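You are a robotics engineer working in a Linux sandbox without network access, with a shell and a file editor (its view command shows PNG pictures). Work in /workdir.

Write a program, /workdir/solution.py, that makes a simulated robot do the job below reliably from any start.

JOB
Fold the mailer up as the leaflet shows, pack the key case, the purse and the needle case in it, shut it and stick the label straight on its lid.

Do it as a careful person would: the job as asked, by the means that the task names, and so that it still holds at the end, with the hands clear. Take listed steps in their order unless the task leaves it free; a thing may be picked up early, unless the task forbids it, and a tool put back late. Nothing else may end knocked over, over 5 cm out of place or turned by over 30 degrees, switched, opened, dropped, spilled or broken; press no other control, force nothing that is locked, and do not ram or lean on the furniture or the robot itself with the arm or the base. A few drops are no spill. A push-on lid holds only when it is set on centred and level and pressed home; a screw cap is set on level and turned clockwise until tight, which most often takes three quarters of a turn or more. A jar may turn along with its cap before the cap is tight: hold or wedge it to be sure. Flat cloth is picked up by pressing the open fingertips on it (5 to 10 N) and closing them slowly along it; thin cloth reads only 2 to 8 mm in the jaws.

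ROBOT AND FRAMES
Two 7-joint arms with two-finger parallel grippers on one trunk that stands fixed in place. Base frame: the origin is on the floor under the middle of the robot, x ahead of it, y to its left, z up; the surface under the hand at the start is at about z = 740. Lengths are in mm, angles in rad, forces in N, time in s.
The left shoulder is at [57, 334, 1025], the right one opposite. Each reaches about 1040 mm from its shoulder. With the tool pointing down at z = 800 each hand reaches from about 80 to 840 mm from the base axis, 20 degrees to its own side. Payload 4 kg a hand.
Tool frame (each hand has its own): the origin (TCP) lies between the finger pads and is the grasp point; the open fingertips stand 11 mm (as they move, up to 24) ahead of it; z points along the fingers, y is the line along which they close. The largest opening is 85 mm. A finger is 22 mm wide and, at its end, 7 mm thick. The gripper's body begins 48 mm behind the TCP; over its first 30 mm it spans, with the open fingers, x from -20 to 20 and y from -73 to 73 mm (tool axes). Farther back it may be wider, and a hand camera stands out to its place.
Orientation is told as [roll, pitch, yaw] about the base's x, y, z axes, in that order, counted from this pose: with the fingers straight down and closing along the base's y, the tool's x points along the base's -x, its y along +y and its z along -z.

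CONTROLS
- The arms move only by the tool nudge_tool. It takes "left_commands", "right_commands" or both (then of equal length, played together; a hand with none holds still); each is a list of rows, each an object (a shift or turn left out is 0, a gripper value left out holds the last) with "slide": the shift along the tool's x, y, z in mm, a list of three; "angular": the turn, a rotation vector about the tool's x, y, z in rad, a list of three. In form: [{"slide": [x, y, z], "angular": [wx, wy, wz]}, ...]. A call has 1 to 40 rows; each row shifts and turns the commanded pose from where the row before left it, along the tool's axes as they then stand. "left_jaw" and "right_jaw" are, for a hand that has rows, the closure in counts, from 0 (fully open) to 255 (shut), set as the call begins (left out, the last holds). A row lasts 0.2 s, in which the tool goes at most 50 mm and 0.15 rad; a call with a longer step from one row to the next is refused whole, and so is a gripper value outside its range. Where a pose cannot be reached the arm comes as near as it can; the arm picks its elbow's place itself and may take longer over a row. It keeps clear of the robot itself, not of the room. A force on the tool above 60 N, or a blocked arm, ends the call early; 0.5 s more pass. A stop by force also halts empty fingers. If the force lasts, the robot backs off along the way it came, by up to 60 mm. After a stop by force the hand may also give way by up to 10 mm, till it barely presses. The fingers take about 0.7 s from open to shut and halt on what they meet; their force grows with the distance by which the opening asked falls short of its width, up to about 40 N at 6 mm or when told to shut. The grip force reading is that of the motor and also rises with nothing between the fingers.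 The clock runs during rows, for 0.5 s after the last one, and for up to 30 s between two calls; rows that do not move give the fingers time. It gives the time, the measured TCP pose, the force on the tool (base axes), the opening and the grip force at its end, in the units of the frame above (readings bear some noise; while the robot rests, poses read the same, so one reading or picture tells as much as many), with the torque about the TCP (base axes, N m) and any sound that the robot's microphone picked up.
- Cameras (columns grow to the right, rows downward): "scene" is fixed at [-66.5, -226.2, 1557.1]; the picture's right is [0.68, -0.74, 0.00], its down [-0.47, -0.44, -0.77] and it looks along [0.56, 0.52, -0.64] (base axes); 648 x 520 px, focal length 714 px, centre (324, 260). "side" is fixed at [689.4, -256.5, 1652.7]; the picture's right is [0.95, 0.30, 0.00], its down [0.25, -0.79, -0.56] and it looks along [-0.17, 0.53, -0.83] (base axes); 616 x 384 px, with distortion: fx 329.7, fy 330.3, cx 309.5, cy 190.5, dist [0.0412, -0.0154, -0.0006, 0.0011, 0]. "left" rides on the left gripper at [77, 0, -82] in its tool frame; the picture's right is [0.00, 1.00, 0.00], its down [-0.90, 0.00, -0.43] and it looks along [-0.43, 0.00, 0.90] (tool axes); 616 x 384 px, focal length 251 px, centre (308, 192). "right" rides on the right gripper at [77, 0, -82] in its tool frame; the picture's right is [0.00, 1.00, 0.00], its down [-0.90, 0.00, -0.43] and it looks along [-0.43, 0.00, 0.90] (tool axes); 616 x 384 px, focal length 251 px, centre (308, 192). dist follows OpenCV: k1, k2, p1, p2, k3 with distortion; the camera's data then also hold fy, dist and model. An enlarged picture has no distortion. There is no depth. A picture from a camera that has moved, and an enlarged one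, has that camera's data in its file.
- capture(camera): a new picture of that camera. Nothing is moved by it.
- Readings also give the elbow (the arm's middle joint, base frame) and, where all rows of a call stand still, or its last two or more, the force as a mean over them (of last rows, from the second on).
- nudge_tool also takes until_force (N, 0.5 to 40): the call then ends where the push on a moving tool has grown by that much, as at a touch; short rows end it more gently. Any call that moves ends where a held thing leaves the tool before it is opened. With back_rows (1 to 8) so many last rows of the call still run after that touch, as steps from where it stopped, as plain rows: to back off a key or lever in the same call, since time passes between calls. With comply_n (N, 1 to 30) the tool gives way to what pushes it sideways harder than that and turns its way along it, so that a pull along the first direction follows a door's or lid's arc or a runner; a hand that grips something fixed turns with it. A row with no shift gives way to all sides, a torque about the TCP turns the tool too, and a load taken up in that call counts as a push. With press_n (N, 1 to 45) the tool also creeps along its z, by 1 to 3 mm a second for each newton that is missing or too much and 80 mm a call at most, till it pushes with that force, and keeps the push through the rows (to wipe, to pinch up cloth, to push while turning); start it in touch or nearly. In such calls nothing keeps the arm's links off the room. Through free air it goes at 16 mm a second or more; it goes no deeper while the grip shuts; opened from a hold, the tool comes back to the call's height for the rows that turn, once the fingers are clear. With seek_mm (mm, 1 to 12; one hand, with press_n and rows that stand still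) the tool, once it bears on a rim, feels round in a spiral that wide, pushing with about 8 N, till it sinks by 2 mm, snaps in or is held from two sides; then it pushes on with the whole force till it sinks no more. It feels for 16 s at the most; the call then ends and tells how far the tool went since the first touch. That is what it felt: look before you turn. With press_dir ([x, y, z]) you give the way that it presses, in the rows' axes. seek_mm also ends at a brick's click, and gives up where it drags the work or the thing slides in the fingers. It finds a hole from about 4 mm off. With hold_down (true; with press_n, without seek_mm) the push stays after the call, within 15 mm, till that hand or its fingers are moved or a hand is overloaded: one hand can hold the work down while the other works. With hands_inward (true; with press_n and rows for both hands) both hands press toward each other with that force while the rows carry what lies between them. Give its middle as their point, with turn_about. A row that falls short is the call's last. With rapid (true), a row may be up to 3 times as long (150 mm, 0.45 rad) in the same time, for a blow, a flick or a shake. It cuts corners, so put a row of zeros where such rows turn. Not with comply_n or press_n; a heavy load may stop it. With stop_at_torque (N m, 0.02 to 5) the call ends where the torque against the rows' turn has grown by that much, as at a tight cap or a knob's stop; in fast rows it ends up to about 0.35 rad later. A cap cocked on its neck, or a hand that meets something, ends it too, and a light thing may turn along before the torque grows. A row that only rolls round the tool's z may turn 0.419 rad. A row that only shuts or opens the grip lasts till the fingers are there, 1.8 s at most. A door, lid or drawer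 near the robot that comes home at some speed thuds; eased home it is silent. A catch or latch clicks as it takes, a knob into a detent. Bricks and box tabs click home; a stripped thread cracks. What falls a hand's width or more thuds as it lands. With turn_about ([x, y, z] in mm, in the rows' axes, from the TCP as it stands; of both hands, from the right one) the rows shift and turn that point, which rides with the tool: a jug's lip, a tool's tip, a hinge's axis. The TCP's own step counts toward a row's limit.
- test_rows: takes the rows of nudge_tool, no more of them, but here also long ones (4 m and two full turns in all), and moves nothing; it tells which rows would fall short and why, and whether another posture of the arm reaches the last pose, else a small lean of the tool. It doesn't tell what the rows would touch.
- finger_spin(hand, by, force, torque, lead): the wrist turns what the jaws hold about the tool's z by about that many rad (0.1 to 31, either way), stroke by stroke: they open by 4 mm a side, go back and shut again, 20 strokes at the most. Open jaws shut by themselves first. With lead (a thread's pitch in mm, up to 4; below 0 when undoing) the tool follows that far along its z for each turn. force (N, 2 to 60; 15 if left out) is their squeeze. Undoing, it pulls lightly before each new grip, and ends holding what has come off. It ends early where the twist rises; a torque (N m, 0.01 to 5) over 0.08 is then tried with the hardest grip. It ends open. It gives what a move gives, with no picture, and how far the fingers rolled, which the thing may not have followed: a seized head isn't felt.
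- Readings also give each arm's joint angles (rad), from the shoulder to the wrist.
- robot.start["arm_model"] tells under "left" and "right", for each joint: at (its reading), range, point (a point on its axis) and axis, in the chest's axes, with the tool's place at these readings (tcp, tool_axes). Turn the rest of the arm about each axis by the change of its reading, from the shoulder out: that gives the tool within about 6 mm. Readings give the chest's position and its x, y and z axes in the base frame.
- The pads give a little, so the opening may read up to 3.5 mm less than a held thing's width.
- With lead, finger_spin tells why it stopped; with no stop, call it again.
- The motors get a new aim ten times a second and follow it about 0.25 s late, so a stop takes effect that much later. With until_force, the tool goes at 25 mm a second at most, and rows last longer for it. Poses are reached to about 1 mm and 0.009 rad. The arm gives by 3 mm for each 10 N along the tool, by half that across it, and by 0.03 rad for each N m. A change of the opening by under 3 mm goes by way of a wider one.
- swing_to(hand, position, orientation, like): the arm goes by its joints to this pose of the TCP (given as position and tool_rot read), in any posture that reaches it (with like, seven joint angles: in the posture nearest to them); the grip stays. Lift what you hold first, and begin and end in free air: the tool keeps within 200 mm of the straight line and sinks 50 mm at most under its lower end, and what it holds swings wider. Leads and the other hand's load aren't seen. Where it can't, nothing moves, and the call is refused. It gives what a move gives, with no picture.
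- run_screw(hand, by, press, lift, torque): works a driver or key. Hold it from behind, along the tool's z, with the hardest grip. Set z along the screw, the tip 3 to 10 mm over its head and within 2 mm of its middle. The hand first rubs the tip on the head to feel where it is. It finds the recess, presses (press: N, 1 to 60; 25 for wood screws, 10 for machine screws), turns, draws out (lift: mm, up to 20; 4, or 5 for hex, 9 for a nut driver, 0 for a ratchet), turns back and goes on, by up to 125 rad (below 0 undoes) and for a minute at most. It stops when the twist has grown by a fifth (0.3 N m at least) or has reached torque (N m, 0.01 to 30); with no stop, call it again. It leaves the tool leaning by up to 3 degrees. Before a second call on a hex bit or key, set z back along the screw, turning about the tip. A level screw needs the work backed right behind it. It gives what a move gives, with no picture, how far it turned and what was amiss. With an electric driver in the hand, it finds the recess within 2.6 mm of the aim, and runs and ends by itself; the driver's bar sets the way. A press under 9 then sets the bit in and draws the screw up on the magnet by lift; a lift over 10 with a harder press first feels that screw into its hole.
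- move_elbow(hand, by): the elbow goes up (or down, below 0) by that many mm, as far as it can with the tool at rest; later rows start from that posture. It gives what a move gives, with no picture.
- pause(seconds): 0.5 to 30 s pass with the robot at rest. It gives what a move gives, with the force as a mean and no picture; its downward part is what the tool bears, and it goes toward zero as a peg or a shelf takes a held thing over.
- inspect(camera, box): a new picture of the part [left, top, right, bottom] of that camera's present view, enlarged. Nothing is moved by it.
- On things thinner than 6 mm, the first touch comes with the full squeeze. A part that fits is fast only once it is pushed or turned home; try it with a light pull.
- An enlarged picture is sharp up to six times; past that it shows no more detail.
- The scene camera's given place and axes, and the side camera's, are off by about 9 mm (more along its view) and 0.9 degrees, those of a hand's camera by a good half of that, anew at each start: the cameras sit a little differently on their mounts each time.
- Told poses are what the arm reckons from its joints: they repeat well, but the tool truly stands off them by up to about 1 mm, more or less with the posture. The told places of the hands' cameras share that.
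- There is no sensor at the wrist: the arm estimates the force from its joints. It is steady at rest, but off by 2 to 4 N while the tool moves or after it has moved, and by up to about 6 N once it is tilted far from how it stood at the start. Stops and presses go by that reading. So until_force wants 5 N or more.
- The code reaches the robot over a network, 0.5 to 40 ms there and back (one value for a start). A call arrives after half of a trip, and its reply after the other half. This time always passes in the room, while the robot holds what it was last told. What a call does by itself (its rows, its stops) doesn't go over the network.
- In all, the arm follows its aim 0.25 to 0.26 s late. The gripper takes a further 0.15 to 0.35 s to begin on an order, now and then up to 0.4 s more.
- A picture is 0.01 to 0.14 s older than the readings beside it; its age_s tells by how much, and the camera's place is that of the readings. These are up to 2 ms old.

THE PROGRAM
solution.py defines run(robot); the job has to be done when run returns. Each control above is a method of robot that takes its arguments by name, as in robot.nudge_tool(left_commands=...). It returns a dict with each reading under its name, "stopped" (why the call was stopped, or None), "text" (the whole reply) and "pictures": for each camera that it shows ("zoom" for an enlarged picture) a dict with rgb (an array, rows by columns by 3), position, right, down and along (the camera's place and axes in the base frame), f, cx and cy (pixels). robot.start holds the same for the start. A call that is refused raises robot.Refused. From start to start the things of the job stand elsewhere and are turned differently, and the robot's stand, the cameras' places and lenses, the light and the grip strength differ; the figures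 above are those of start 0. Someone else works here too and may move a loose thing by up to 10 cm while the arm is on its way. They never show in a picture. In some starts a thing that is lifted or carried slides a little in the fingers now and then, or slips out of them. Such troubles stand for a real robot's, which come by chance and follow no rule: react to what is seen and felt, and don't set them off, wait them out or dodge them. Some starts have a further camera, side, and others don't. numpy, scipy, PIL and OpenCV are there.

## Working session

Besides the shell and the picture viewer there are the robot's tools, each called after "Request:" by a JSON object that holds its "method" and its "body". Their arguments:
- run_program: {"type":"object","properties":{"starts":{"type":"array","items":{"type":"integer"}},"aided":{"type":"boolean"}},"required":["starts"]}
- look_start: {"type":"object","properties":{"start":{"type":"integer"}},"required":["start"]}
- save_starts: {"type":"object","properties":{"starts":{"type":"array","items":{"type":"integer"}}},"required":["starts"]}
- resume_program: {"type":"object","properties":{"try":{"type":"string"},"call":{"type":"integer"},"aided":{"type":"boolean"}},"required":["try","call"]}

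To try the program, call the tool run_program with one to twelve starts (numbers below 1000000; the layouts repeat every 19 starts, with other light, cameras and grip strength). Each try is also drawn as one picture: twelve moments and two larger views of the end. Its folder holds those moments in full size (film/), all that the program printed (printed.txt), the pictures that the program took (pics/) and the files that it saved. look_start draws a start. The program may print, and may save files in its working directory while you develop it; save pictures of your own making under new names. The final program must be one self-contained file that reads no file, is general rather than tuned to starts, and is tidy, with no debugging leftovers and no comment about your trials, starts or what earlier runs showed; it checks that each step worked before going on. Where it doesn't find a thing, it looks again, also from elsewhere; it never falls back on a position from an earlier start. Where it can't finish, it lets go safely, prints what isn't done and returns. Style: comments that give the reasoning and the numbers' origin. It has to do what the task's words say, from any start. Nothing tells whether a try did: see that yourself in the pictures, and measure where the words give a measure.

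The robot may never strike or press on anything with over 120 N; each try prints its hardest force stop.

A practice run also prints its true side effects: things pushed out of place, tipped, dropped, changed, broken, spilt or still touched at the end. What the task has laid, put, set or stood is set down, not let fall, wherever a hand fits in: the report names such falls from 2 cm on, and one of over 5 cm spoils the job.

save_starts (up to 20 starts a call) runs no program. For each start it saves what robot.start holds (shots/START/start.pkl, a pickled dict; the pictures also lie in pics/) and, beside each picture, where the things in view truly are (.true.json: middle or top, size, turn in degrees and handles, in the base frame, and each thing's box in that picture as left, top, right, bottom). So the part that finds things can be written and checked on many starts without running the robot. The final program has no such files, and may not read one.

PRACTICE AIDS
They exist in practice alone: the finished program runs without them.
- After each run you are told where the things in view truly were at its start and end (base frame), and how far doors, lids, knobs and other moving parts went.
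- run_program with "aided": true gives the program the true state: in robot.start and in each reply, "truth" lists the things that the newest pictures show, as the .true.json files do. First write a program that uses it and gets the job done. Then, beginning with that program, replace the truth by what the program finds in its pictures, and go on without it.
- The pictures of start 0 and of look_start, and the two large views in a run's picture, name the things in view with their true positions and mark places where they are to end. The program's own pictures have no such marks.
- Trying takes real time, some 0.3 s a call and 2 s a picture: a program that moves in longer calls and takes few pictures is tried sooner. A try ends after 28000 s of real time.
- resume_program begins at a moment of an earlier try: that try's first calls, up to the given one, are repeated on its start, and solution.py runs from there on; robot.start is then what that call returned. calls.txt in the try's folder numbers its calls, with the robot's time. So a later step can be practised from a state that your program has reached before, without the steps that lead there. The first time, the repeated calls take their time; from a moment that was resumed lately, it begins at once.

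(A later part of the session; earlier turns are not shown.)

```bash
cd /workdir; cat src/a_motion.py src/b_model.py
```

```text
import re

import cv2
import numpy as np
from scipy.spatial.transform import Rotation

HANDS = ('left', 'right')
SIDE = {'left': -1, 'right': 1}
SHOULDER = {'left': np.array([60., 327, 1025]), 'right': np.array([60., -327, 1025])}
TABLE = 740.0
TIP = 24.0            # the shut fingertips stand this far ahead of the TCP
WRIST = 331.0         # and this far ahead of the wrist
CARD = 3.0            # thickness of the board; its creases lie at half of that


class Failed(Exception):
    """A step that could not be done."""


def attempts(failure, count=3):
    """Counts the tries of a step; a loop over them that is never left early fails."""
    yield from range(count)
    raise Failed(failure)


def sind(a):
    return np.sin(np.radians(a))


def cosd(a):
    return np.cos(np.radians(a))


def vec(*a):
    return np.array(a, float)


def unit(v):
    return np.asarray(v, float) / np.linalg.norm(v)


def dot(a, b):
    return (a * b).sum(-1)


def wrap(a, period=360.0):
    return (a + period / 2) % period - period / 2


def turn(rotvec):
    return cv2.Rodrigues(np.asarray(rotvec, float))[0]


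def turn_z(a):
    return turn([0, 0, np.radians(a)])


# A pose is six numbers: where the shut fingertips are (x, y, z), how many degrees the hand
# leans from upright toward x and toward y, and the bearing of the tool's x (the camera's side).
# Poses are blended number by number, so the wrist always turns the way that is meant.

def axes_of(pose):
    return turn(np.radians([-pose[4], pose[3], 0])) @ turn_z(pose[5]) @ np.diag([1., -1, -1])


def tcp_of(pose):
    return pose[:3] - TIP * axes_of(pose)[:, 2]


def pose_from(tcp, axes, near_spin):
    up = -axes[:, 2]
    lean = up[:2] / max(np.hypot(*up[:2]), 1e-9) * np.degrees(np.arccos(np.clip(up[2], -1, 1)))
    x = turn(np.radians([lean[1], -lean[0], 0])) @ axes[:, 0]
    spin = near_spin + wrap(np.degrees(np.arctan2(x[1], x[0])) - near_spin)
    return np.r_[tcp + TIP * axes[:, 2], lean, spin]


def wrist_of(pose):
    return pose[:3] - WRIST * axes_of(pose)[:, 2]


def stretch(hand, pose):
    """How far the wrist is from the shoulder. The elbow allows 240 to 734 mm."""
    return np.linalg.norm(wrist_of(pose) - SHOULDER[hand])


def excess(value, limit, scale):
    """A cost that is 0 up to the limit, and 1 at `scale` beyond it."""
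    return (np.maximum(0.0, value - limit) / scale) ** 2


def stretch_cost(distance):
    return excess(np.abs(distance - 487), 232, 5)      # keeps 15 mm from the elbow's limits


def strain(hand, *poses):
    return sum(stretch_cost(stretch(hand, pose)) for pose in poses)


def shortening(opening):
    """How much farther back the fingertips stand than when shut: 13 mm when wide open."""
    return 13 * (opening / 85) ** 2.2


def raised(pose, dz):
    return pose + vec(0, 0, dz, 0, 0, 0)


def swung(pose, pivot, degrees):
    """The pose turned about a point by a rotation vector."""
    rotation = turn(np.radians(degrees))
    return pose_from(pivot + rotation @ (tcp_of(pose) - pivot), rotation @ axes_of(pose), pose[5])


# Corners of the shut fingers' end, from the tip, in tool axes: the pads and their backing.
TIP_CORNERS = np.array([[sx * x, sy * y, z] for x, y, z in ((11, 6.3, 0), (7, 12.5, -6.5))
                        for sx in (-1, 1) for sy in (-1, 1)])


def touching(point, normal, hold, pads_only=False):
    """The pose in which the fingers' foremost corner along `normal` lies at `point`.

    `hold` is (lean, lean, spin). Across the normal, level, the fingers stay centred on the point.
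    """
    corners = (TIP_CORNERS[:4] if pads_only else TIP_CORNERS) @ axes_of(np.r_[0, 0, 0, hold]).T
    depth = corners @ unit(normal)
    weight = np.exp((depth - depth.max()) / 0.5)
    offset = weight @ corners / weight.sum()
    offset += unit(normal) * (depth.max() - offset @ unit(normal))
    across = np.cross(normal, [0, 0, 1])
    if np.linalg.norm(across) > 1e-3:
        offset -= unit(across) * (offset @ unit(across))
    else:
        offset[:2] = 0
    return np.r_[point - offset, hold]


class Arms:
    """Both arms: turns lists of poses into the rows of nudge_tool."""

    def __init__(self, robot):
        self.robot = robot
        self.reading = robot.start
        self.heard = []
        self.ahead = {}      # what is left of the last move
        self.aim = {hand: self.pose(hand, 90.0) for hand in HANDS}

    def note(self, reply):
        if 'left_position' in reply:
            self.reading = reply
        self.heard += re.findall(r'[^\n]*(?:click|thud|crack|sound)[^\n]*', reply['text'])
        return reply

    def pose(self, hand, near_spin=None):
        axes = Rotation.from_euler('xyz', self.reading[hand + '_tool_rot']).as_matrix() @ np.diag([-1., 1, -1])
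        return pose_from(np.array(self.reading[hand + '_position'], float), axes,
                         self.aim[hand][5] if near_spin is None else near_spin)

    def force(self, hand):
        return np.array(self.reading[hand + '_contact_force'], float)

    def width(self, hand):
        return self.reading[hand + '_grip_width']

    def rows(self, paths, speed, spin_rate):
        """Rows for hands that pass their n-th poses together, and the pose that each row heads for."""
        at = {hand: self.aim[hand] for hand in paths}
        rows, legs = {hand: [] for hand in paths}, []
        for leg in range(max(map(len, paths.values()))):
            goal = {hand: path[min(leg, len(path) - 1)] for hand, path in paths.items()}
            seconds = 0.0
            for hand in paths:
                change = np.abs(goal[hand] - at[hand])
                # A row turns 0.15 rad at most (43 degrees a second), a pure roll 0.419 rad.
                rate = spin_rate or (115.0 if change[:5].max() < 1e-6 else 42.0)
                seconds = max(seconds, np.linalg.norm(tcp_of(goal[hand]) - tcp_of(at[hand])) / speed,
                              (np.hypot(*change[3:5]) + change[5]) / rate)
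            count = max(1, int(np.ceil(seconds / 0.2 - 1e-6)))     # a row lasts 0.2 s
            for hand in paths:
                steps = np.linspace(at[hand], goal[hand], count + 1)
                for a, b in zip(steps, steps[1:]):
                    axes = axes_of(a)
                    rows[hand].append({'slide': (axes.T @ (tcp_of(b) - tcp_of(a))).tolist(),
                                       'angular': Rotation.from_matrix(axes.T @ axes_of(b)).as_rotvec().tolist()})
            at, legs = goal, legs + [leg] * count
        return rows, legs

    def reaches(self, hand, path):
        """Whether the arm gets to the end of the path."""
        rows = self.rows({hand: path}, speed=400, spin_rate=100)[0][hand]
        short = re.search(r'fall short: ([^(]*)', self.robot.test_rows(**{hand + '_commands': rows})['text'])
        return not short or str(len(rows)) not in re.findall(r'\d+', short[1])

    def play(self, paths, speed, spin_rate, wait, options):
        """Sends the rows, 40 to a call; gives why they were stopped, or None, and the poses not yet passed."""
        rows, legs = self.rows(paths, speed, spin_rate)
        for first in range(0, len(legs) + wait, 40):
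            reply = self.note(self.robot.nudge_tool(**options, **{
                hand + '_commands': (steps + [{'slide': [0, 0, 0]}] * wait)[first:first + 40] for hand, steps in rows.items()}))
            short = re.search(r'.*short by.*', reply['text'])
            stopped = reply['stopped'] or (short and short[0])
            if stopped:
                row = re.search(r'row (\d+)', stopped)
                leg = legs[min(first + int(row[1]), len(legs)) - 1] if row else legs[-1]
                return stopped, {hand: path[min(leg, len(path) - 1):] for hand, path in paths.items()}
        return None, {hand: path[-1:] for hand, path in paths.items()}

    def move(self, paths, speed=200.0, spin_rate=None, jaws=None, wait=0, loaded=False, **options):
        """Moves hands along {hand: [poses]}; jaws is {hand: opening in mm}.

        The arm is soft, so under load (`loaded`) the aim, not the reading, is where the next
        move starts from. Returns why the move was stopped, or None.
        """
        for hand, opening in (jaws or {}).items():      # a count is 0.336 mm
            options[hand + '_jaw'] = int(np.clip(round((85.3 - opening) / 0.336), 0, 255)) if opening else 255
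        self.ahead = {hand: [np.asarray(p, float) for p in path] for hand, path in paths.items()}
        nearest = np.inf
        for _ in range(40):
            count = max(map(len, self.ahead.values()))
            stopped, self.ahead = self.play(self.ahead, speed, spin_rate, wait, options)
            miss = 0.0
            for hand, path in self.ahead.items():
                now = self.pose(hand, path[0][5])
                off = np.linalg.norm((now - path[0]) * (1, 1, 1, 2, 2, 2))
                self.aim[hand] = now if stopped or 'press_n' in options or (off > 2 and not loaded) else path[0]
                miss = max(miss, off)
            if stopped and 'short by' in stopped:
                # The arm keeps heading for a pose while it gets nearer to it; within 25 mm that will do.
                if miss < nearest - 3 or max(map(len, self.ahead.values())) < count:
                    nearest = miss
                elif miss > 25:
                    return stopped
                elif count == 1:
                    return None
                else:
                    self.ahead, nearest = {hand: path[1:] or path for hand, path in self.ahead.items()}, np.inf
            elif stopped and 'left the tool' in stopped:      # card that lay against both fingers counts as held
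                wait //= 2
            else:
                break
        return stopped

    def go(self, paths, **options):
        """A move that has to get through."""
        stopped = self.move(paths, **options)
        if stopped:
            raise Failed('a move was stopped: ' + stopped[:90])

    def wait(self, seconds):
        self.note(self.robot.pause(seconds=seconds))

    def lift_elbow(self, hand):
        """The elbow drifts sideways as the wrist turns and stays there, where it may bar the other arm."""
        sideways = unit(np.cross(wrist_of(self.pose(hand)) - SHOULDER[hand], [0, 0, 1]))
        if abs((self.reading[hand + '_elbow'] - SHOULDER[hand]) @ sideways) > 70:
            self.note(self.robot.move_elbow(hand=hand, by=300))

    def unflip(self, hand):
        """A wrist that has gone through its straight position soon meets a joint's limit; this turns it back.

        It is done high up, with the hand nearly along the forearm, where the swing hardly moves it.
        """
        joints, here, s = self.reading[hand + '_joint angles'], self.aim[hand], SIDE[hand]
        if joints[5] > 0 and abs(joints[4]) < 1.5:
            return
        bearing = {'left': 20, 'right': 35}[hand]
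        ahead = vec(cosd(bearing), sind(bearing))
        high = np.r_[SHOULDER[hand][:2] + 630 * ahead, TABLE + 445, -55 * ahead, bearing]
        over = raised(here, max(0, TABLE + 300 - here[2]))
        self.move({hand: [over, np.r_[high[:5], here[5]]]}, speed=240)
        angles = Rotation.from_matrix(axes_of(high) @ np.diag([-1., 1, -1])).as_euler('xyz')
        self.note(self.robot.swing_to(hand=hand, position=tcp_of(high).tolist(), orientation=angles.tolist(),
                                      like=[s * float(np.radians(bearing)), 0.2, 0, 1.6, 0, 0.4, 0]))
        self.aim[hand] = self.pose(hand, bearing)
        self.go({hand: [np.r_[over[:5], bearing]]}, speed=240)

    def press(self, hand, newtons, direction=(0, 0, -1), path=None, wait=3, **options):
        way = axes_of(self.aim[hand]).T @ unit(direction)
        return self.move({hand: path or [self.aim[hand]]}, wait=wait, press_n=newtons,
                         press_dir=way.tolist(), **options)


# ---------------------------------------------------------------------------- the things

def rectangle(u0, u1, v0, v1):
    return [(u0, v0), (u1, v0), (u1, v1), (u0, v1)]


# Length, width and height of the things to pack, the longest first.
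ITEMS = {'key case': (95, 48, 17), 'purse': (76, 52, 18), 'needle case': (70, 40, 16)}
# The label lies on top of its feeder and juts out by 23 mm. Outlines are from the label's middle.
LABEL, LABEL_HEIGHT = rectangle(-46, 46, -46, 46), 75.0
FEEDER, FEEDER_ROOM = rectangle(-60, 60, -23, 96), rectangle(-80, 80, -60, 116)


def item_outline(name, margin=0):
    u, v = vec(*ITEMS[name][:2]) / 2 + margin
    return rectangle(-u, u, -v, v)


def both_sides(points):
    return points + [(-u, v) for u, v in points[::-1]]


# The blank, measured flat: u to the right and v toward the lid, from the middle of the bottom.
# Each panel: the panel it hangs on, a point of its crease, the way it points, its outline.
PANELS = {
    'bottom': (None, None, None, both_sides([(98.2, -61.4), (98.2, 61.4)])),
    'front': ('bottom', (0, -61.4), (0, -1), both_sides(
        [(0.1, -119.5), (7.8, -122.7), (11, -130.5), (95, -130.5), (95, -61.4)])),
    'back': ('bottom', (0, 61.4), (0, 1), both_sides([(95, 61.4), (95, 130.2)])),
    'lid': ('back', (0, 130.2), (0, 1), both_sides([(87, 130.2), (87, 249.6)])),
    'flap': ('lid', (0, 249.6), (0, 1), both_sides(
        [(82.5, 249.6), (82.5, 289), (79.5, 300), (71.5, 308.5), (60, 311.5)])),
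}
EAR = [(95, 65), (148.5, 65), (152.5, 69), (152.5, 113.5), (127.5, 127), (95, 128.3)]
SIDE_PANELS = {
    'outer': ('bottom', 98.2, [(98.2, -63.5), (167.3, -63.5), (167.3, 63.5), (98.2, 63.5)]),
    'top': ('outer', 167.3, [(167.3, -59.5), (174.1, -59.5), (174.1, 59.5), (167.3, 59.5)]),
    'inner': ('top', 174.1, [(174.1, -59.5), (242, -56.5), (242, -44), (245, -44), (245, -22), (242, -22),
                             (242, 22), (245, 22), (245, 44), (242, 44), (242, 56.5), (174.1, 59.5)]),
    'front ear': ('front', 95, [(u, -v) for u, v in EAR[::-1]]),
    'back ear': ('back', 95, EAR),
    'wing': ('lid', 87, [(87, 132), (103, 136), (125, 151), (140, 167), (149, 184), (149, 224), (87, 246)]),
}
OTHER = {'left': 'right', 'right': 'left'}
END = {'front': -1, 'back': 1}
PANELS.update({
    f'{side} {name}': (parent if parent in PANELS else f'{side} {parent}', (s * crease, 0), (s, 0),
                       [(s * u, v) for u, v in outline][::s])
    for side, s in SIDE.items() for name, (parent, crease, outline) in SIDE_PANELS.items()})
BLANK = [panel[3] for panel in PANELS.values()]


def panel_frames(angles):
    """For each panel, the turn and shift that take its flat outline to its folded place."""
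    frames = {'bottom': (np.eye(3), vec(0, 0, CARD / 2))}
    for name, (parent, point, way, _) in PANELS.items():
        if parent:
            fold = turn(np.radians(angles.get(name, 0.0)) * vec(way[1], -way[0], 0))
            axes, shift = frames[parent]
            point = vec(*point, 0)
            frames[name] = axes @ fold, shift + axes @ (point - fold @ point)
    return frames


def along_outline(outline, spacing):
    """Points along an anticlockwise outline, and the outward direction at each."""
    corners = np.array([(u, v, 0) for u, v in outline], float)
    points, outward = [], []
    for a, b in zip(corners, np.roll(corners, -1, 0)):
        count = int(round(np.linalg.norm(b - a) / spacing))
        points += [a + (b - a) * (i + 0.5) / count for i in range(count)]
        outward += [np.cross(unit(b - a), [0, 0, 1])] * count
    return np.array(points), np.array(outward)


def flat_map():
    """The number of the panel at each mm of the flat blank, -1 beside it; the middle is at 320, 320."""
    numbers = np.full((640, 640), -1, np.int16)
    for k, outline in enumerate(BLANK):
        cv2.fillPoly(numbers, [np.int32((np.array(outline) + 320) * 16)], k, shift=4)
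    return numbers


FLAT_MAP = flat_map()
RIMS = [along_outline(outline, 6) for outline in BLANK]
RIM_PANEL = np.concatenate([np.full(len(points), k) for k, (points, _) in enumerate(RIMS)])
RIM_POINTS, RIM_OUTWARD = (np.vstack(part) for part in zip(*RIMS))


class Place:
    """A level frame: a point and a turn about the upright, in degrees."""

    def __init__(self, x, y, yaw, z=TABLE):
        self.centre, self.yaw = vec(x, y, z), float(yaw)

    def way(self, direction):
        return np.asarray(direction, float) @ turn_z(self.yaw).T

    def point(self, points):
        return self.centre + self.way(points)

    def local(self, points):
        return (points - self.centre) @ turn_z(self.yaw)

    def out(self, pose):
        """A pose in this frame, given in the robot's."""
        pose = np.asarray(pose, float)
        return np.r_[self.point(pose[:3]), self.way([*pose[3:5], 0])[:2], pose[5] + self.yaw]

    def into(self, pose):
        return np.r_[self.local(pose[:3]), (vec(*pose[3:5], 0) @ turn_z(self.yaw))[:2], pose[5] - self.yaw]


class Mailer(Place):
    """Where the mailer is believed to lie and how far each crease is folded, in degrees."""

    def __init__(self, x, y, yaw):
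        super().__init__(x, y, yaw)
        self.angles = {name: 0.0 for name in PANELS if name != 'bottom'}

    def frames(self):
        axes, shifts = (np.array(part) for part in zip(*panel_frames(self.angles).values()))
        return turn_z(self.yaw) @ axes, self.point(shifts)

    def rim(self):
        """Points along the panels' edges and creases, in the robot's frame."""
        axes, shifts = self.frames()
        return np.einsum('nij,nj->ni', axes[RIM_PANEL], RIM_POINTS) + shifts[RIM_PANEL]

    def first_met(self, eye, points):
        """The number of the first panel on the sight line through each point, -1 for none."""
        nearest, met = np.full(len(points), np.inf), np.full(len(points), -1)
        for k, (axes, shift) in enumerate(zip(*self.frames())):
            start, rays = (eye - shift) @ axes, (points - eye) @ axes
            reach = -start[2] / np.where(rays[:, 2] == 0, 1e-9, rays[:, 2])
            u, v = np.clip(start[:2] + reach[:, None] * rays[:, :2] + 320.5, 0, 639).astype(int).T
            hit = (reach > 0) & (reach < nearest) & (FLAT_MAP[v, u] == k)
            nearest[hit], met[hit] = reach[hit], k
        return met

    def seen_edges(self, eye):
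        """The rim points that show as edges from `eye`.

        Gives their numbers, the shift from the middle of the board to its outline, the
        direction across each edge, and whether more card lies behind it.
        """
        axes, points = self.frames()[0], self.rim()
        normal, outward = axes[RIM_PANEL, :, 2], np.einsum('nij,nj->ni', axes[RIM_PANEL], RIM_OUTWARD)
        across = np.cross(points - eye, np.cross(normal, outward))
        size = np.linalg.norm(across, axis=1)
        across *= (np.where(dot(across, outward) < 0, -1, 1) / size)[:, None]
        distance = np.linalg.norm(points - eye, axis=1)
        behind = self.first_met(eye, points + across * (2.5 + 0.01 * distance)[:, None])
        alike = (behind >= 0) & (np.abs(dot(axes[behind, :, 2], normal)) > cosd(20))
        shown = (self.first_met(eye, points - 2 * outward) == RIM_PANEL) & ~alike & (size > 0.4 * distance)
        shift = normal * (np.sign(dot(normal, across)) * CARD / 2)[:, None]
        return np.flatnonzero(shown), shift[shown], across[shown], behind[shown] >= 0
```

```bash
cd /workdir; cat src/c_vision.py src/d_poses.py
```

```text
# ---------------------------------------------------------------------------- seeing

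# A hand's camera in tool axes: its place, and its right, down and viewing directions as columns.
CAMERA_AT, CAMERA_AXES = vec(77, 0, -82), np.array([[0, -0.903, -0.43], [1, 0, 0], [0, -0.43, 0.903]])
CELL = 4.0            # maps of the table have cells of this size; rows go with y, columns with x
GRID = np.stack(np.meshgrid(np.arange(120, 1080, CELL), np.arange(-480, 960, CELL)), -1)


def ramp(value, low, high):
    return np.clip((value - low) / (high - low), 0, 1)


def disc(radius):
    return cv2.getStructuringElement(cv2.MORPH_ELLIPSE, (2 * radius + 1,) * 2)


class Camera:
    """What has been learnt about a hand camera: how it sits on its mount, and the table's colour in it."""

    def __init__(self):
        self.mount = np.zeros(6)      # shift in mm and turn in degrees, in its own axes
        self.table = None


class View:
    """A picture. Colours are logarithms less the table's, which cancels the cast and most shading."""

    def __init__(self, picture, camera, opening):
        self.camera, self.f, self.middle = camera, picture['f'], vec(picture['cx'], picture['cy']) - 0.5
        self.told = vec(*picture['position']), np.array([picture[k] for k in ('right', 'down', 'along')], float).T
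        red, green, blue = np.moveaxis(np.log(picture['rgb'].astype(np.float32) + 8), -1, 0)
        # A bright camera clips the card's red; on card, red lies as far above green as green above blue.
        red = np.where(picture['rgb'][..., 0] > 248, np.maximum(red, 2 * green - blue), red)
        colours = np.dstack([np.minimum(np.minimum(red, green), blue), red - blue, green - (red + blue) / 2])
        colours = cv2.GaussianBlur(colours, (0, 0), 0.7)
        self.shown = self.beside_fingers(colours.shape[:2], opening)
        if camera.table is None:
            # Table and card fill most of the work area, and the table is the cooler of the two.
            area = (np.abs(GRID - (600, 300)) < (200, 330)).all(-1) & (self.from_above(self.shown, 0) > 0.99)
            sample = self.from_above(colours, 0)[area]
            camera.table = np.median(sample[sample[:, 1] < np.percentile(sample[:, 1], 45)], 0)
        self.colours = colours - camera.table
        self.light, self.warm, self.green = np.moveaxis(self.colours, -1, 0)

    def beside_fingers(self, shape, opening):
        """1 where the camera's own fingers and their links are not in the picture."""
        shown, y, z = np.ones(shape, np.uint8), opening / 2, TIP - shortening(opening)
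        for s in (-1, 1):
            for half, outline in ((11, [(y, z), (y + 13, z), (y + 13, z - 45), (y, z - 45)]),
                                  (15, [(y, z - 38), (y + 30, z - 42), (66, -62), (66, -80), (0, -80), (0, -52)])):
                corners = np.array([(x, s * a, b) for x in (-half, half) for a, b in outline])
                local = (corners - CAMERA_AT) @ CAMERA_AXES
                pixels = self.pixels(self.told[0] + local @ self.told[1].T)
                cv2.fillConvexPoly(shown, cv2.convexHull(np.int32(pixels)), 0)
        return np.float32(cv2.erode(shown, disc(6 if self.camera.mount.any() else 16)))

    def eye(self):
        return self.told[0] + self.told[1] @ self.camera.mount[:3]

    def pixels(self, points):
        local = (points - self.eye()) @ (self.told[1] @ turn(np.radians(self.camera.mount[3:])))
        return self.middle + self.f * local[..., :2] / np.maximum(local[..., 2:], 1e-3)

    def sample(self, image, pixels):
        return cv2.remap(np.float32(image), np.float32(np.clip(pixels, -1e4, 1e4)), None, cv2.INTER_LINEAR)

    def from_above(self, image, height, grid=GRID):
        """The image laid out on a level plane so high over the table."""
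        return self.sample(image, self.pixels(np.dstack([grid, np.full(grid.shape[:2], TABLE + height)])))

    def across(self, points, across, reach):
        """Colours on short lines across edges, a pixel apart, with the lines' directions in the picture."""
        at = self.pixels(points)
        normal = self.pixels(points + across) - at
        normal /= np.linalg.norm(normal, axis=1, keepdims=True) + 1e-9
        lines = at[:, None] + np.arange(-reach, reach + 1)[:, None] * normal[:, None]
        return self.sample(self.colours, lines), self.sample(self.shown, lines) > 0.99, normal


def is_card(colours):
    # Card is 0.55 warmer than the table; red leather is as warm, but lacks 0.3 of green.
    return ramp(colours[..., 1], 0.18, 0.38) * ramp(colours[..., 2], -0.2, -0.1)


def is_item(name, colours):
    """1 on the red key case, the green purse or the blue needle case: half way from the table's colour to its."""
    warm, green = colours[..., 1], colours[..., 2]
    return {'key case': np.minimum(ramp(-green, 0.06, 0.18), ramp(warm, 0.2, 0.4)),
            'purse': ramp(green, 0.1, 0.22),
            'needle case': ramp(-warm, 0.16, 0.32)}[name]


def mosaic(views, measure, height, grid=GRID):
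    """A measure as a map, and where any view shows it. Steep views count most: they see no side walls."""
    total = count = 0.0
    for view in views:
        eye = view.eye()
        weight = np.cos(np.arctan2(np.linalg.norm(grid - eye[:2], axis=-1), eye[2] - TABLE - height)) ** 8
        total = total + weight * view.from_above(measure(view.colours) * view.shown, height, grid)
        count = count + weight * view.from_above(view.shown, height, grid)
    return total / np.maximum(count, 1e-9), count > 0


def stamp(outlines, yaw, radius, cell=CELL):
    """Outlines, turned by yaw, filled on a square whose middle is their origin."""
    half = int(radius / cell)
    image = np.zeros((2 * half + 1,) * 2, np.uint8)
    for outline in outlines:
        cv2.fillPoly(image, [np.int32((np.array(outline) @ turn_z(yaw)[:2, :2].T / cell + half) * 16)], 1, shift=4)
    return image


def best_match(image, pattern, yaws, height=0.0, grid=GRID):
    """The place where pattern(yaw) fits the map best, and how well."""
    best = -np.inf, None
    for yaw in yaws:
        scores = cv2.filter2D(np.float32(image), -1, np.float32(pattern(yaw)), borderType=cv2.BORDER_CONSTANT)
        row, column = np.unravel_index(scores.argmax(), scores.shape)
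        if scores[row, column] > best[0]:
            best = scores[row, column], Place(*grid[row, column], yaw, TABLE + height)
    return best


def against_ring(inside, width):
    """A pattern that gives the mean inside a shape less the mean on a ring round it."""
    ring = cv2.dilate(inside, disc(width)) - inside
    return inside / inside.sum() - ring / ring.sum()


def strongest(response):
    """For each line, the offset of its strongest response, to a part of a pixel, and that response."""
    reach = response.shape[1] // 2
    rows = np.arange(len(response))
    best = 1 + (response - 0.15 * (np.arange(-reach, reach + 1) / reach) ** 2)[:, 1:-1].argmax(1)
    before, peak, after = (response[rows, best + k] for k in (-1, 0, 1))
    part = np.clip((after - before) / np.maximum(2 * (2 * peak - before - after), 1e-3), -0.5, 0.5)
    return best - reach + part, peak


def settle(numbers, spread, apply, project, match, reaches):
    """Adjusts a model's numbers till its edges lie on those in the pictures (robust least squares).

    apply(numbers) sets the model, project() gives its points' pixels, and match(reach) gives for the
    points in sight their numbers, their edges' normals, how far off the real edges lie, and weights.
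    """
    first, spread = np.array(numbers, float), np.asarray(spread, float)
    numbers = first.copy()
    for reach in reaches:
        apply(numbers)
        index, normal, miss, weight = match(reach)
        base, slopes = project()[index], []
        for step in 0.01 * np.eye(len(numbers)):
            apply(numbers + step)
            slopes.append(dot(project()[index] - base, normal) / 0.01)
        slopes, change = np.array(slopes), np.zeros(len(numbers))
        for scale in np.geomspace(reach / 2, 0.7, 6):
            weighted = slopes * weight / (1 + ((change @ slopes - miss) / scale) ** 2) ** 2
            change = np.linalg.solve(weighted @ slopes.T + np.diag(spread ** -2.0),
                                     weighted @ miss + (first - numbers) / spread ** 2)
        numbers += change
    apply(numbers)


def card_edges(mailer, view, reach):
    """How well an edge of card shows at each offset across each of the mailer's edges in sight."""
    index, shift, across, on_card = mailer.seen_edges(view.eye())
    colours, shown, normal = view.across(mailer.rim()[index] + shift, across, reach + 2)
    inside, outside = (colours[:, :-4] + colours[:, 1:-3]) / 2, (colours[:, 3:-1] + colours[:, 4:]) / 2
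    shown = shown[:, :-4] & shown[:, 4:]
    step = np.where(on_card[:, None], np.abs(inside - outside)[..., 0] / 0.35 * is_card(outside),
                    (inside - outside)[..., 1] / 0.45)
    return index, normal, np.tanh(np.maximum(step, 0)) * is_card(colours[:, :-4]) * shown, colours, shown, on_card


def fit_mailer(mailer, views, loose, cameras=(), reaches=(8, 5, 3, 2)):
    """Fits the mailer to the pictures. `loose` is {'place' or a crease: how far off it may be}."""
    creases = [name for name in loose if name != 'place']

    def apply(numbers):
        mailer.centre[:2], mailer.yaw = numbers[:2], numbers[2]
        mailer.angles.update(zip(creases, numbers[3:]))
        for camera, mount in zip(cameras, numbers[3 + len(creases):].reshape(-1, 6)):
            camera.mount = mount.copy()

    def match(reach):
        parts = []
        for k, view in enumerate(views):
            index, normal, response, _, _, on_card = card_edges(mailer, view, reach + 1)
            miss, strength = strongest(response)
            parts.append((index + k * len(RIM_PANEL), normal, miss, ramp(strength, 0.25, 0.6) * np.where(on_card, 0.3, 1)))
        return [np.concatenate(part) for part in zip(*parts)]

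    place = loose.get('place', 0.01)
    # The mounts are told to be off by about 5 mm and half a degree.
    settle(np.r_[mailer.centre[:2], mailer.yaw, [mailer.angles[name] for name in creases],
                 np.ravel([camera.mount for camera in cameras])],
           [place, place, place / 2] + [loose[name] for name in creases] + [3, 3, 6, 0.4, 0.4, 0.4] * len(cameras),
           apply, lambda: np.vstack([view.pixels(mailer.rim()) for view in views]), match, reaches)


def agreement(mailer, view, reach=2):
    """Each edge that shows where the model has it counts for it; a missing one, or table instead of card, against."""
    index, _, response, colours, shown, on_card = card_edges(mailer, view, reach)
    inside = colours[:, 0]
    missing = is_card(inside) * np.where(on_card, 0.3, 0.5)
    table = (1 - ramp(inside[:, 1], 0.1, 0.25)) * ramp(inside[:, 0], -1.2, -0.8)
    return np.sum((response.max(1) - missing - table) * shown.all(1))


def fit_crease(mailer, views, name, low, high, loose):
    """Finds how far a crease is folded, anywhere from low to high, while the `loose` parts give a little."""
    before = mailer.centre.copy(), mailer.yaw, dict(mailer.angles)

    def trial(angle):
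        mailer.centre, mailer.yaw, mailer.angles = before[0].copy(), before[1], {**before[2], name: angle}
    angles, scores = np.arange(low, high + 1, 2.0), []
    for angle in angles:
        trial(angle)
        scores.append(sum(agreement(mailer, view, 4) for view in views))
    scores, found = np.array(scores), []
    for _ in range(3):
        angle = angles[scores.argmax()]
        scores[np.abs(angles - angle) < 7] = -np.inf
        trial(angle)
        fit_mailer(mailer, views, {**loose, name: 4}, reaches=(6, 4, 2))
        found.append((sum(agreement(mailer, view) for view in views), mailer.centre, mailer.yaw, mailer.angles))
    _, mailer.centre, mailer.yaw, mailer.angles = max(found, key=lambda fit: fit[0])
    return mailer.angles[name]


def find_blank(views):
    """The flat blank, wherever it lies in the views, or None."""
    card, seen = mosaic(views, is_card, CARD)
    score, place = best_match((card - 0.5) * seen, lambda yaw: against_ring(stamp(BLANK, yaw, 350), 5),
                              range(-180, 180, 3))
    if score < 0.45:
        return None
    mailer = Mailer(*place.centre[:2], place.yaw)
    fit_mailer(mailer, views, {'place': 20})
    mailer.score = score
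    return mailer


def find_item(name, views, grid=GRID):
    """Where an item lies on the table, or None: the patch of its colour that has its size."""
    cell = grid[0, 1, 0] - grid[0, 0, 0]
    colour, _ = mosaic(views, lambda colours: is_item(name, colours), ITEMS[name][2], grid)
    colour = cv2.morphologyEx(colour, cv2.MORPH_CLOSE, disc(int(6 / cell)))      # bridges stitching and zip
    pattern = lambda yaw: against_ring(stamp([item_outline(name)], yaw, 75, cell), int(np.ceil(9 / cell)))
    score, place = best_match(colour, pattern, range(-90, 90, 10), 0, grid)
    score, place = best_match(colour, pattern, place.yaw + np.arange(-8, 9, 2), 0, grid)
    place.score = score
    return place if score > 0.4 else None


def find_label(views, grid=GRID):
    """The label on its feeder, or None: a white square with the dark feeder behind and beside it."""
    cell = grid[0, 1, 0] - grid[0, 0, 0]
    # Both are colourless; wood and card, over 0.3 warmer than the table, count as neither.
    light, _ = mosaic(views, lambda colours: np.clip(colours[..., 0], -0.5, 0.4) * (1 - ramp(colours[..., 1], 0.2, 0.35)),
                      LABEL_HEIGHT, grid)
    light = cv2.morphologyEx(light, cv2.MORPH_CLOSE, disc(int(5 / cell)))      # wipes out the print

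    def pattern(yaw):
        label = stamp([LABEL], yaw, 120, cell)
        whole = stamp([FEEDER, LABEL], yaw, 120, cell)
        feeder, ring = whole - label, cv2.dilate(whole, disc(int(12 / cell))) - whole
        return (against_ring(label, int(12 / cell)) + ring / ring.sum() - feeder / feeder.sum()) / 2
    # The label juts out toward the robot, or no hand could take it.
    _, place = best_match(light, pattern, range(-144, -35, 6), LABEL_HEIGHT, grid)
    return place if fit_label(place, [min(views, key=lambda view: np.linalg.norm(view.eye() - place.centre))]) > 0.4 else None


def fit_label(place, views, loose=10.0, slack=0.01):
    """Fits a level label's outline to the pictures; gives the share of its edge that shows there."""
    rim, outward = along_outline(LABEL, 3)

    glare = [0.0]      # white paper looks a little larger than it is

    def apply(numbers):
        place.centre, place.yaw, glare[0] = numbers[:3].copy(), numbers[3], numbers[4]

    def outline():
        return place.point(rim + glare[0] * outward)

    def match(reach):
        parts = []
        for k, view in enumerate(views):
            colours, shown, normal = view.across(outline(), place.way(outward), reach + 2)
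            # Paper is brighter than all round it. Undoing the logarithm keeps blur from shifting the edge.
            light = np.exp(colours[..., 0])
            step = (light[:, :-2] - light[:, 2:]) / light.max(1, keepdims=True) * shown[:, :-2] * shown[:, 2:]
            miss, strength = strongest(step * 2.5)
            parts.append((np.arange(len(rim)) + k * len(rim), normal, miss, ramp(strength, 0.1, 0.3)))
        return [np.concatenate(part) for part in zip(*parts)]

    settle(np.r_[place.centre, place.yaw, 0], [loose, loose, slack, loose, 1], apply,
           lambda: np.vstack([view.pixels(outline()) for view in views]), match, (10, 6, 3, 2))
    _, _, miss, weight = match(3)
    return np.mean(weight * (np.abs(miss) < 1.5))


def bare_table(view):
    """1 where the picture shows the bare table: large, smooth patches of its colour."""
    soft = cv2.GaussianBlur(view.colours, (0, 0), 1.0)
    slope = np.hypot(*np.gradient(soft, axis=(0, 1))).max(-1)
    even = (slope < 0.03) & (np.abs(soft[..., 1]) < 0.18) & (np.abs(soft[..., 2]) < 0.07) & (soft[..., 0] > -1)
    even &= soft[..., 0] + view.camera.table[0] < np.log(248 + 8)      # not white paper that dazzles the camera
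    count, patches = cv2.connectedComponents(np.uint8(even & (view.shown > 0)), connectivity=4)
    size = np.bincount(patches.ravel(), minlength=count)
    light, warm = (np.bincount(patches.ravel(), part.ravel(), count) / np.maximum(size, 1)
                   for part in (view.light, view.warm))
    good = (size > 1500) & (np.abs(light) < 0.4) & (warm < 0.08)
    good[0] = False
    return cv2.dilate(cv2.morphologyEx(np.uint8(good[patches]), cv2.MORPH_CLOSE, disc(2)), disc(2))


def obstacles(views, mailer, items, label):
    """The cells taken by things that stay where they are, and the x of the table's near edge.

    A cell is free if some camera saw the table, the blank or an item there.
    """
    votes = np.sum([view.from_above(bare_table(view), 0) for view in views], 0)
    # The floor may pass for the table in one view, but only at the edge do all of them begin to see it.
    share = votes[np.abs(GRID[:, 0, 1] - 300) < 450].mean(0)
    edge = GRID[0, np.argmax(share[4:] - share[:-4]), 0] + 4
    free = votes > 0.5
    loose = covered(mailer, BLANK)
    for name, item in items.items():
        loose |= covered(item, [item_outline(name, 15)])
    free |= cv2.dilate(np.uint8(loose), disc(3)) > 0
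    free |= GRID[..., 0] < edge + 16      # the table's edging and the air before it
    blocked = cv2.morphologyEx(np.uint8(~free), cv2.MORPH_OPEN, disc(3)) > 0      # slivers are shadows
    return blocked & ~covered(label, [FEEDER_ROOM]), edge


def covered(place, outlines):
    """The cells of the map under outlines given in a place's frame."""
    cells = np.zeros(GRID.shape[:2], np.uint8)
    for outline in outlines:
        corners = place.point([(u, v, 0) for u, v in outline])[:, :2]
        cv2.fillPoly(cells, [np.int32((corners - GRID[0, 0]) / CELL * 16)], 1, shift=4)
    return cells > 0


def grid_round(point, radius, cell):
    steps = np.arange(-radius, radius, cell)
    return np.stack(np.meshgrid(point[0] + steps, point[1] + steps), -1)


# ---------------------------------------------------------------------------- poses, in the mailer's frame

def on_panel(angles, name, u, v, face=-1):
    """A point of a panel's outer face (or its middle, with face 0), and the way into the box from it."""
    axes, shift = panel_frames(angles)[name]
    return axes @ vec(u, v, face * CARD / 2) + shift, axes[:, 2]


def above(pose, z):
    """The pose, raised if need be so that no corner of the fingertips is below z."""
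    return raised(pose, max(0.0, z - pose[2] - (TIP_CORNERS @ axes_of(pose).T)[:, 2].min()))


def backed(pose, distance):
    return pose - np.r_[distance * axes_of(pose)[:, 2], 0, 0, 0]


def leaning(sideways, forward, spin=90):
    axes = turn([0, np.radians(sideways), 0]) @ turn([np.radians(forward), 0, 0]) @ axes_of(vec(0, 0, 0, 0, 0, spin))
    return pose_from(np.zeros(3), axes, spin)[3:]


def finger_at(point, opening, hold, toward):
    """The pose that has one open finger's tip at `point`: the one on the side `toward`."""
    axes = axes_of(np.r_[0, 0, 0, hold])
    side = np.sign(axes[:, 1] @ toward)
    return np.r_[point - axes @ vec(0, side * opening / 2, -shortening(opening)), hold]


# Inside corners of the blank: before and behind each side wall, and beside the flap.
# A fingertip in each of two opposite ones holds it as in a cage, without squeezing it.
CAGES = [{hand: (s * 152.5, -63.5), OTHER[hand]: (-s * u, v)}
         for u, v in ((152.5, 63.5), (82.5, 249.6)) for s in (1, -1) for hand in HANDS]


def in_corner(corner, spin, play, z):
    half = np.abs(turn_z(spin)[:2, :2]) @ TIP_CORNERS[3, :2]
    return np.r_[corner + np.sign(corner) * (half + play), z, 0, 0, spin]


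def round_side_crease(s, radius, angle):
    return vec(s * (98.2 + radius * cosd(angle)), 0, CARD / 2 + radius * sind(angle))


def hook_path(s, steps):
    """The lower finger of a hand that leans out 45 degrees, as a hook under a side strip."""
    return [finger_at(round_side_crease(s, *step), 70, leaning(s * 45, 0), (s, 0, 0)) for step in steps]


def roll_pose(s, curl, opening):
    """The inner finger bears on the inner wall, curled so far past upright; the outer one backs the outer wall."""
    lean = np.interp(curl, (45, 90, 120, 155), (50, 30, 15, 0))
    crease = vec(98.2 - 6.8 * sind(curl / 2), 70.6 + 6.8 * cosd(curl / 2)) + 1.5 * vec(cosd(curl), sind(curl))
    u = 100.2 - opening * cosd(lean)
    z = crease[1] + (crease[0] - u) * cosd(curl) / sind(curl) if curl < 160 else 0
    return finger_at(vec(s * u, 0, max(z, 33)), opening, leaning(s * lean, np.interp(lean, (30, 50), (20, 8))), (-s, 0, 0))


def lid_angles(back, tilt, **more):
    """The creases with the lid tilted so far from upright toward the front."""
    return {'back': back, 'lid': 90 - back + tilt, **more}


def wing_pose(side, back, tilt, fold):
    """Pinching a wing over its upper edge, 42 mm from its crease, with the camera inward."""
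    s, name = SIDE[side], side + ' wing'
    axes, shift = panel_frames(lid_angles(back, tilt, **{name: fold}))[name]
    x, z = axes @ vec(-s, 0, 0), axes @ vec(0, -1, 0)
    tip = axes @ vec(s * (87 + 42), 130.2 + 84, 0) + shift
    return pose_from(tip - TIP * z, np.stack([x, np.cross(z, x), z], 1), 90)


SPAN = 62      # the opening with which one finger bears on the flap and the other on the lid


def tuck_pose(back, tilt, fold):
    reach = np.interp(tilt + fold, (125, 162, 178), (48, 43, 31))
    point, _ = on_panel(lid_angles(back, tilt, flap=fold), 'flap', -15, 249.6 + reach)
    rise = (reach + CARD / 2 * np.tan(np.radians(fold / 2))) * sind(fold)
    lean = max(0.0, np.degrees(np.arcsin(rise / SPAN)) + tilt - 90)
    point = point + vec(0, np.interp(tilt + fold, (80, 100), (6.5, 0)), 0)
    return finger_at(point, SPAN, (0, -lean, 180), (0, -1, 0))


def lid_pose(back, tilt, reach, lean):
    """The rear finger on the lid, so far from its crease."""
    return finger_at(on_panel(lid_angles(back, tilt), 'lid', -15, 130.2 + reach)[0], SPAN, (0, -lean, 180), (0, 1, 0))


PITCH = 20.0      # the hand comes down to the label at this angle, to pass over what stands before the feeder


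def label_pose(roll, askew):
    """In the label's frame: its left front corner pinched, and bent up by `roll` a third of the way in."""
    axes = turn_z(askew) @ turn([np.radians(-2), 0, 0]) @ np.array([[-1., 0, 0], [0, 0, 1], [0, 1, 0]]).T
    return swung(pose_from(vec(-32, -33, 0.8) - TIP * axes[:, 2], axes, 180), vec(0, -15.3, 0.5), (-roll, 0, 0))


def astride(point, spin, lean):
    """The pose for taking an item, with the hand leaning along it, away from the camera's side."""
    return vec(*point[:2], TABLE + 2, -lean * cosd(spin), -lean * sind(spin), spin)


def grips(item, lean):
    """The two ways round for the left hand to take an item, the easier first."""
    x, y, _ = SHOULDER['left'] - item.centre
    base = np.degrees(np.arctan2(y, x)) % 360
    # The last joint can't turn the camera past the arm's own base; the wrist is most at ease half stretched.
    spins = base - 180 + wrap(item.yaw + vec(0, 180) - base + 180)
    return sorted((astride(item.centre, spin, lean) for spin in spins),
                  key=lambda pose: (abs(stretch('left', pose) - 487) + 100 * strain('left', pose, raised(pose, 100))
                                    + 8 * max(0, abs(pose[5] - base + 180) - 140)))
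```

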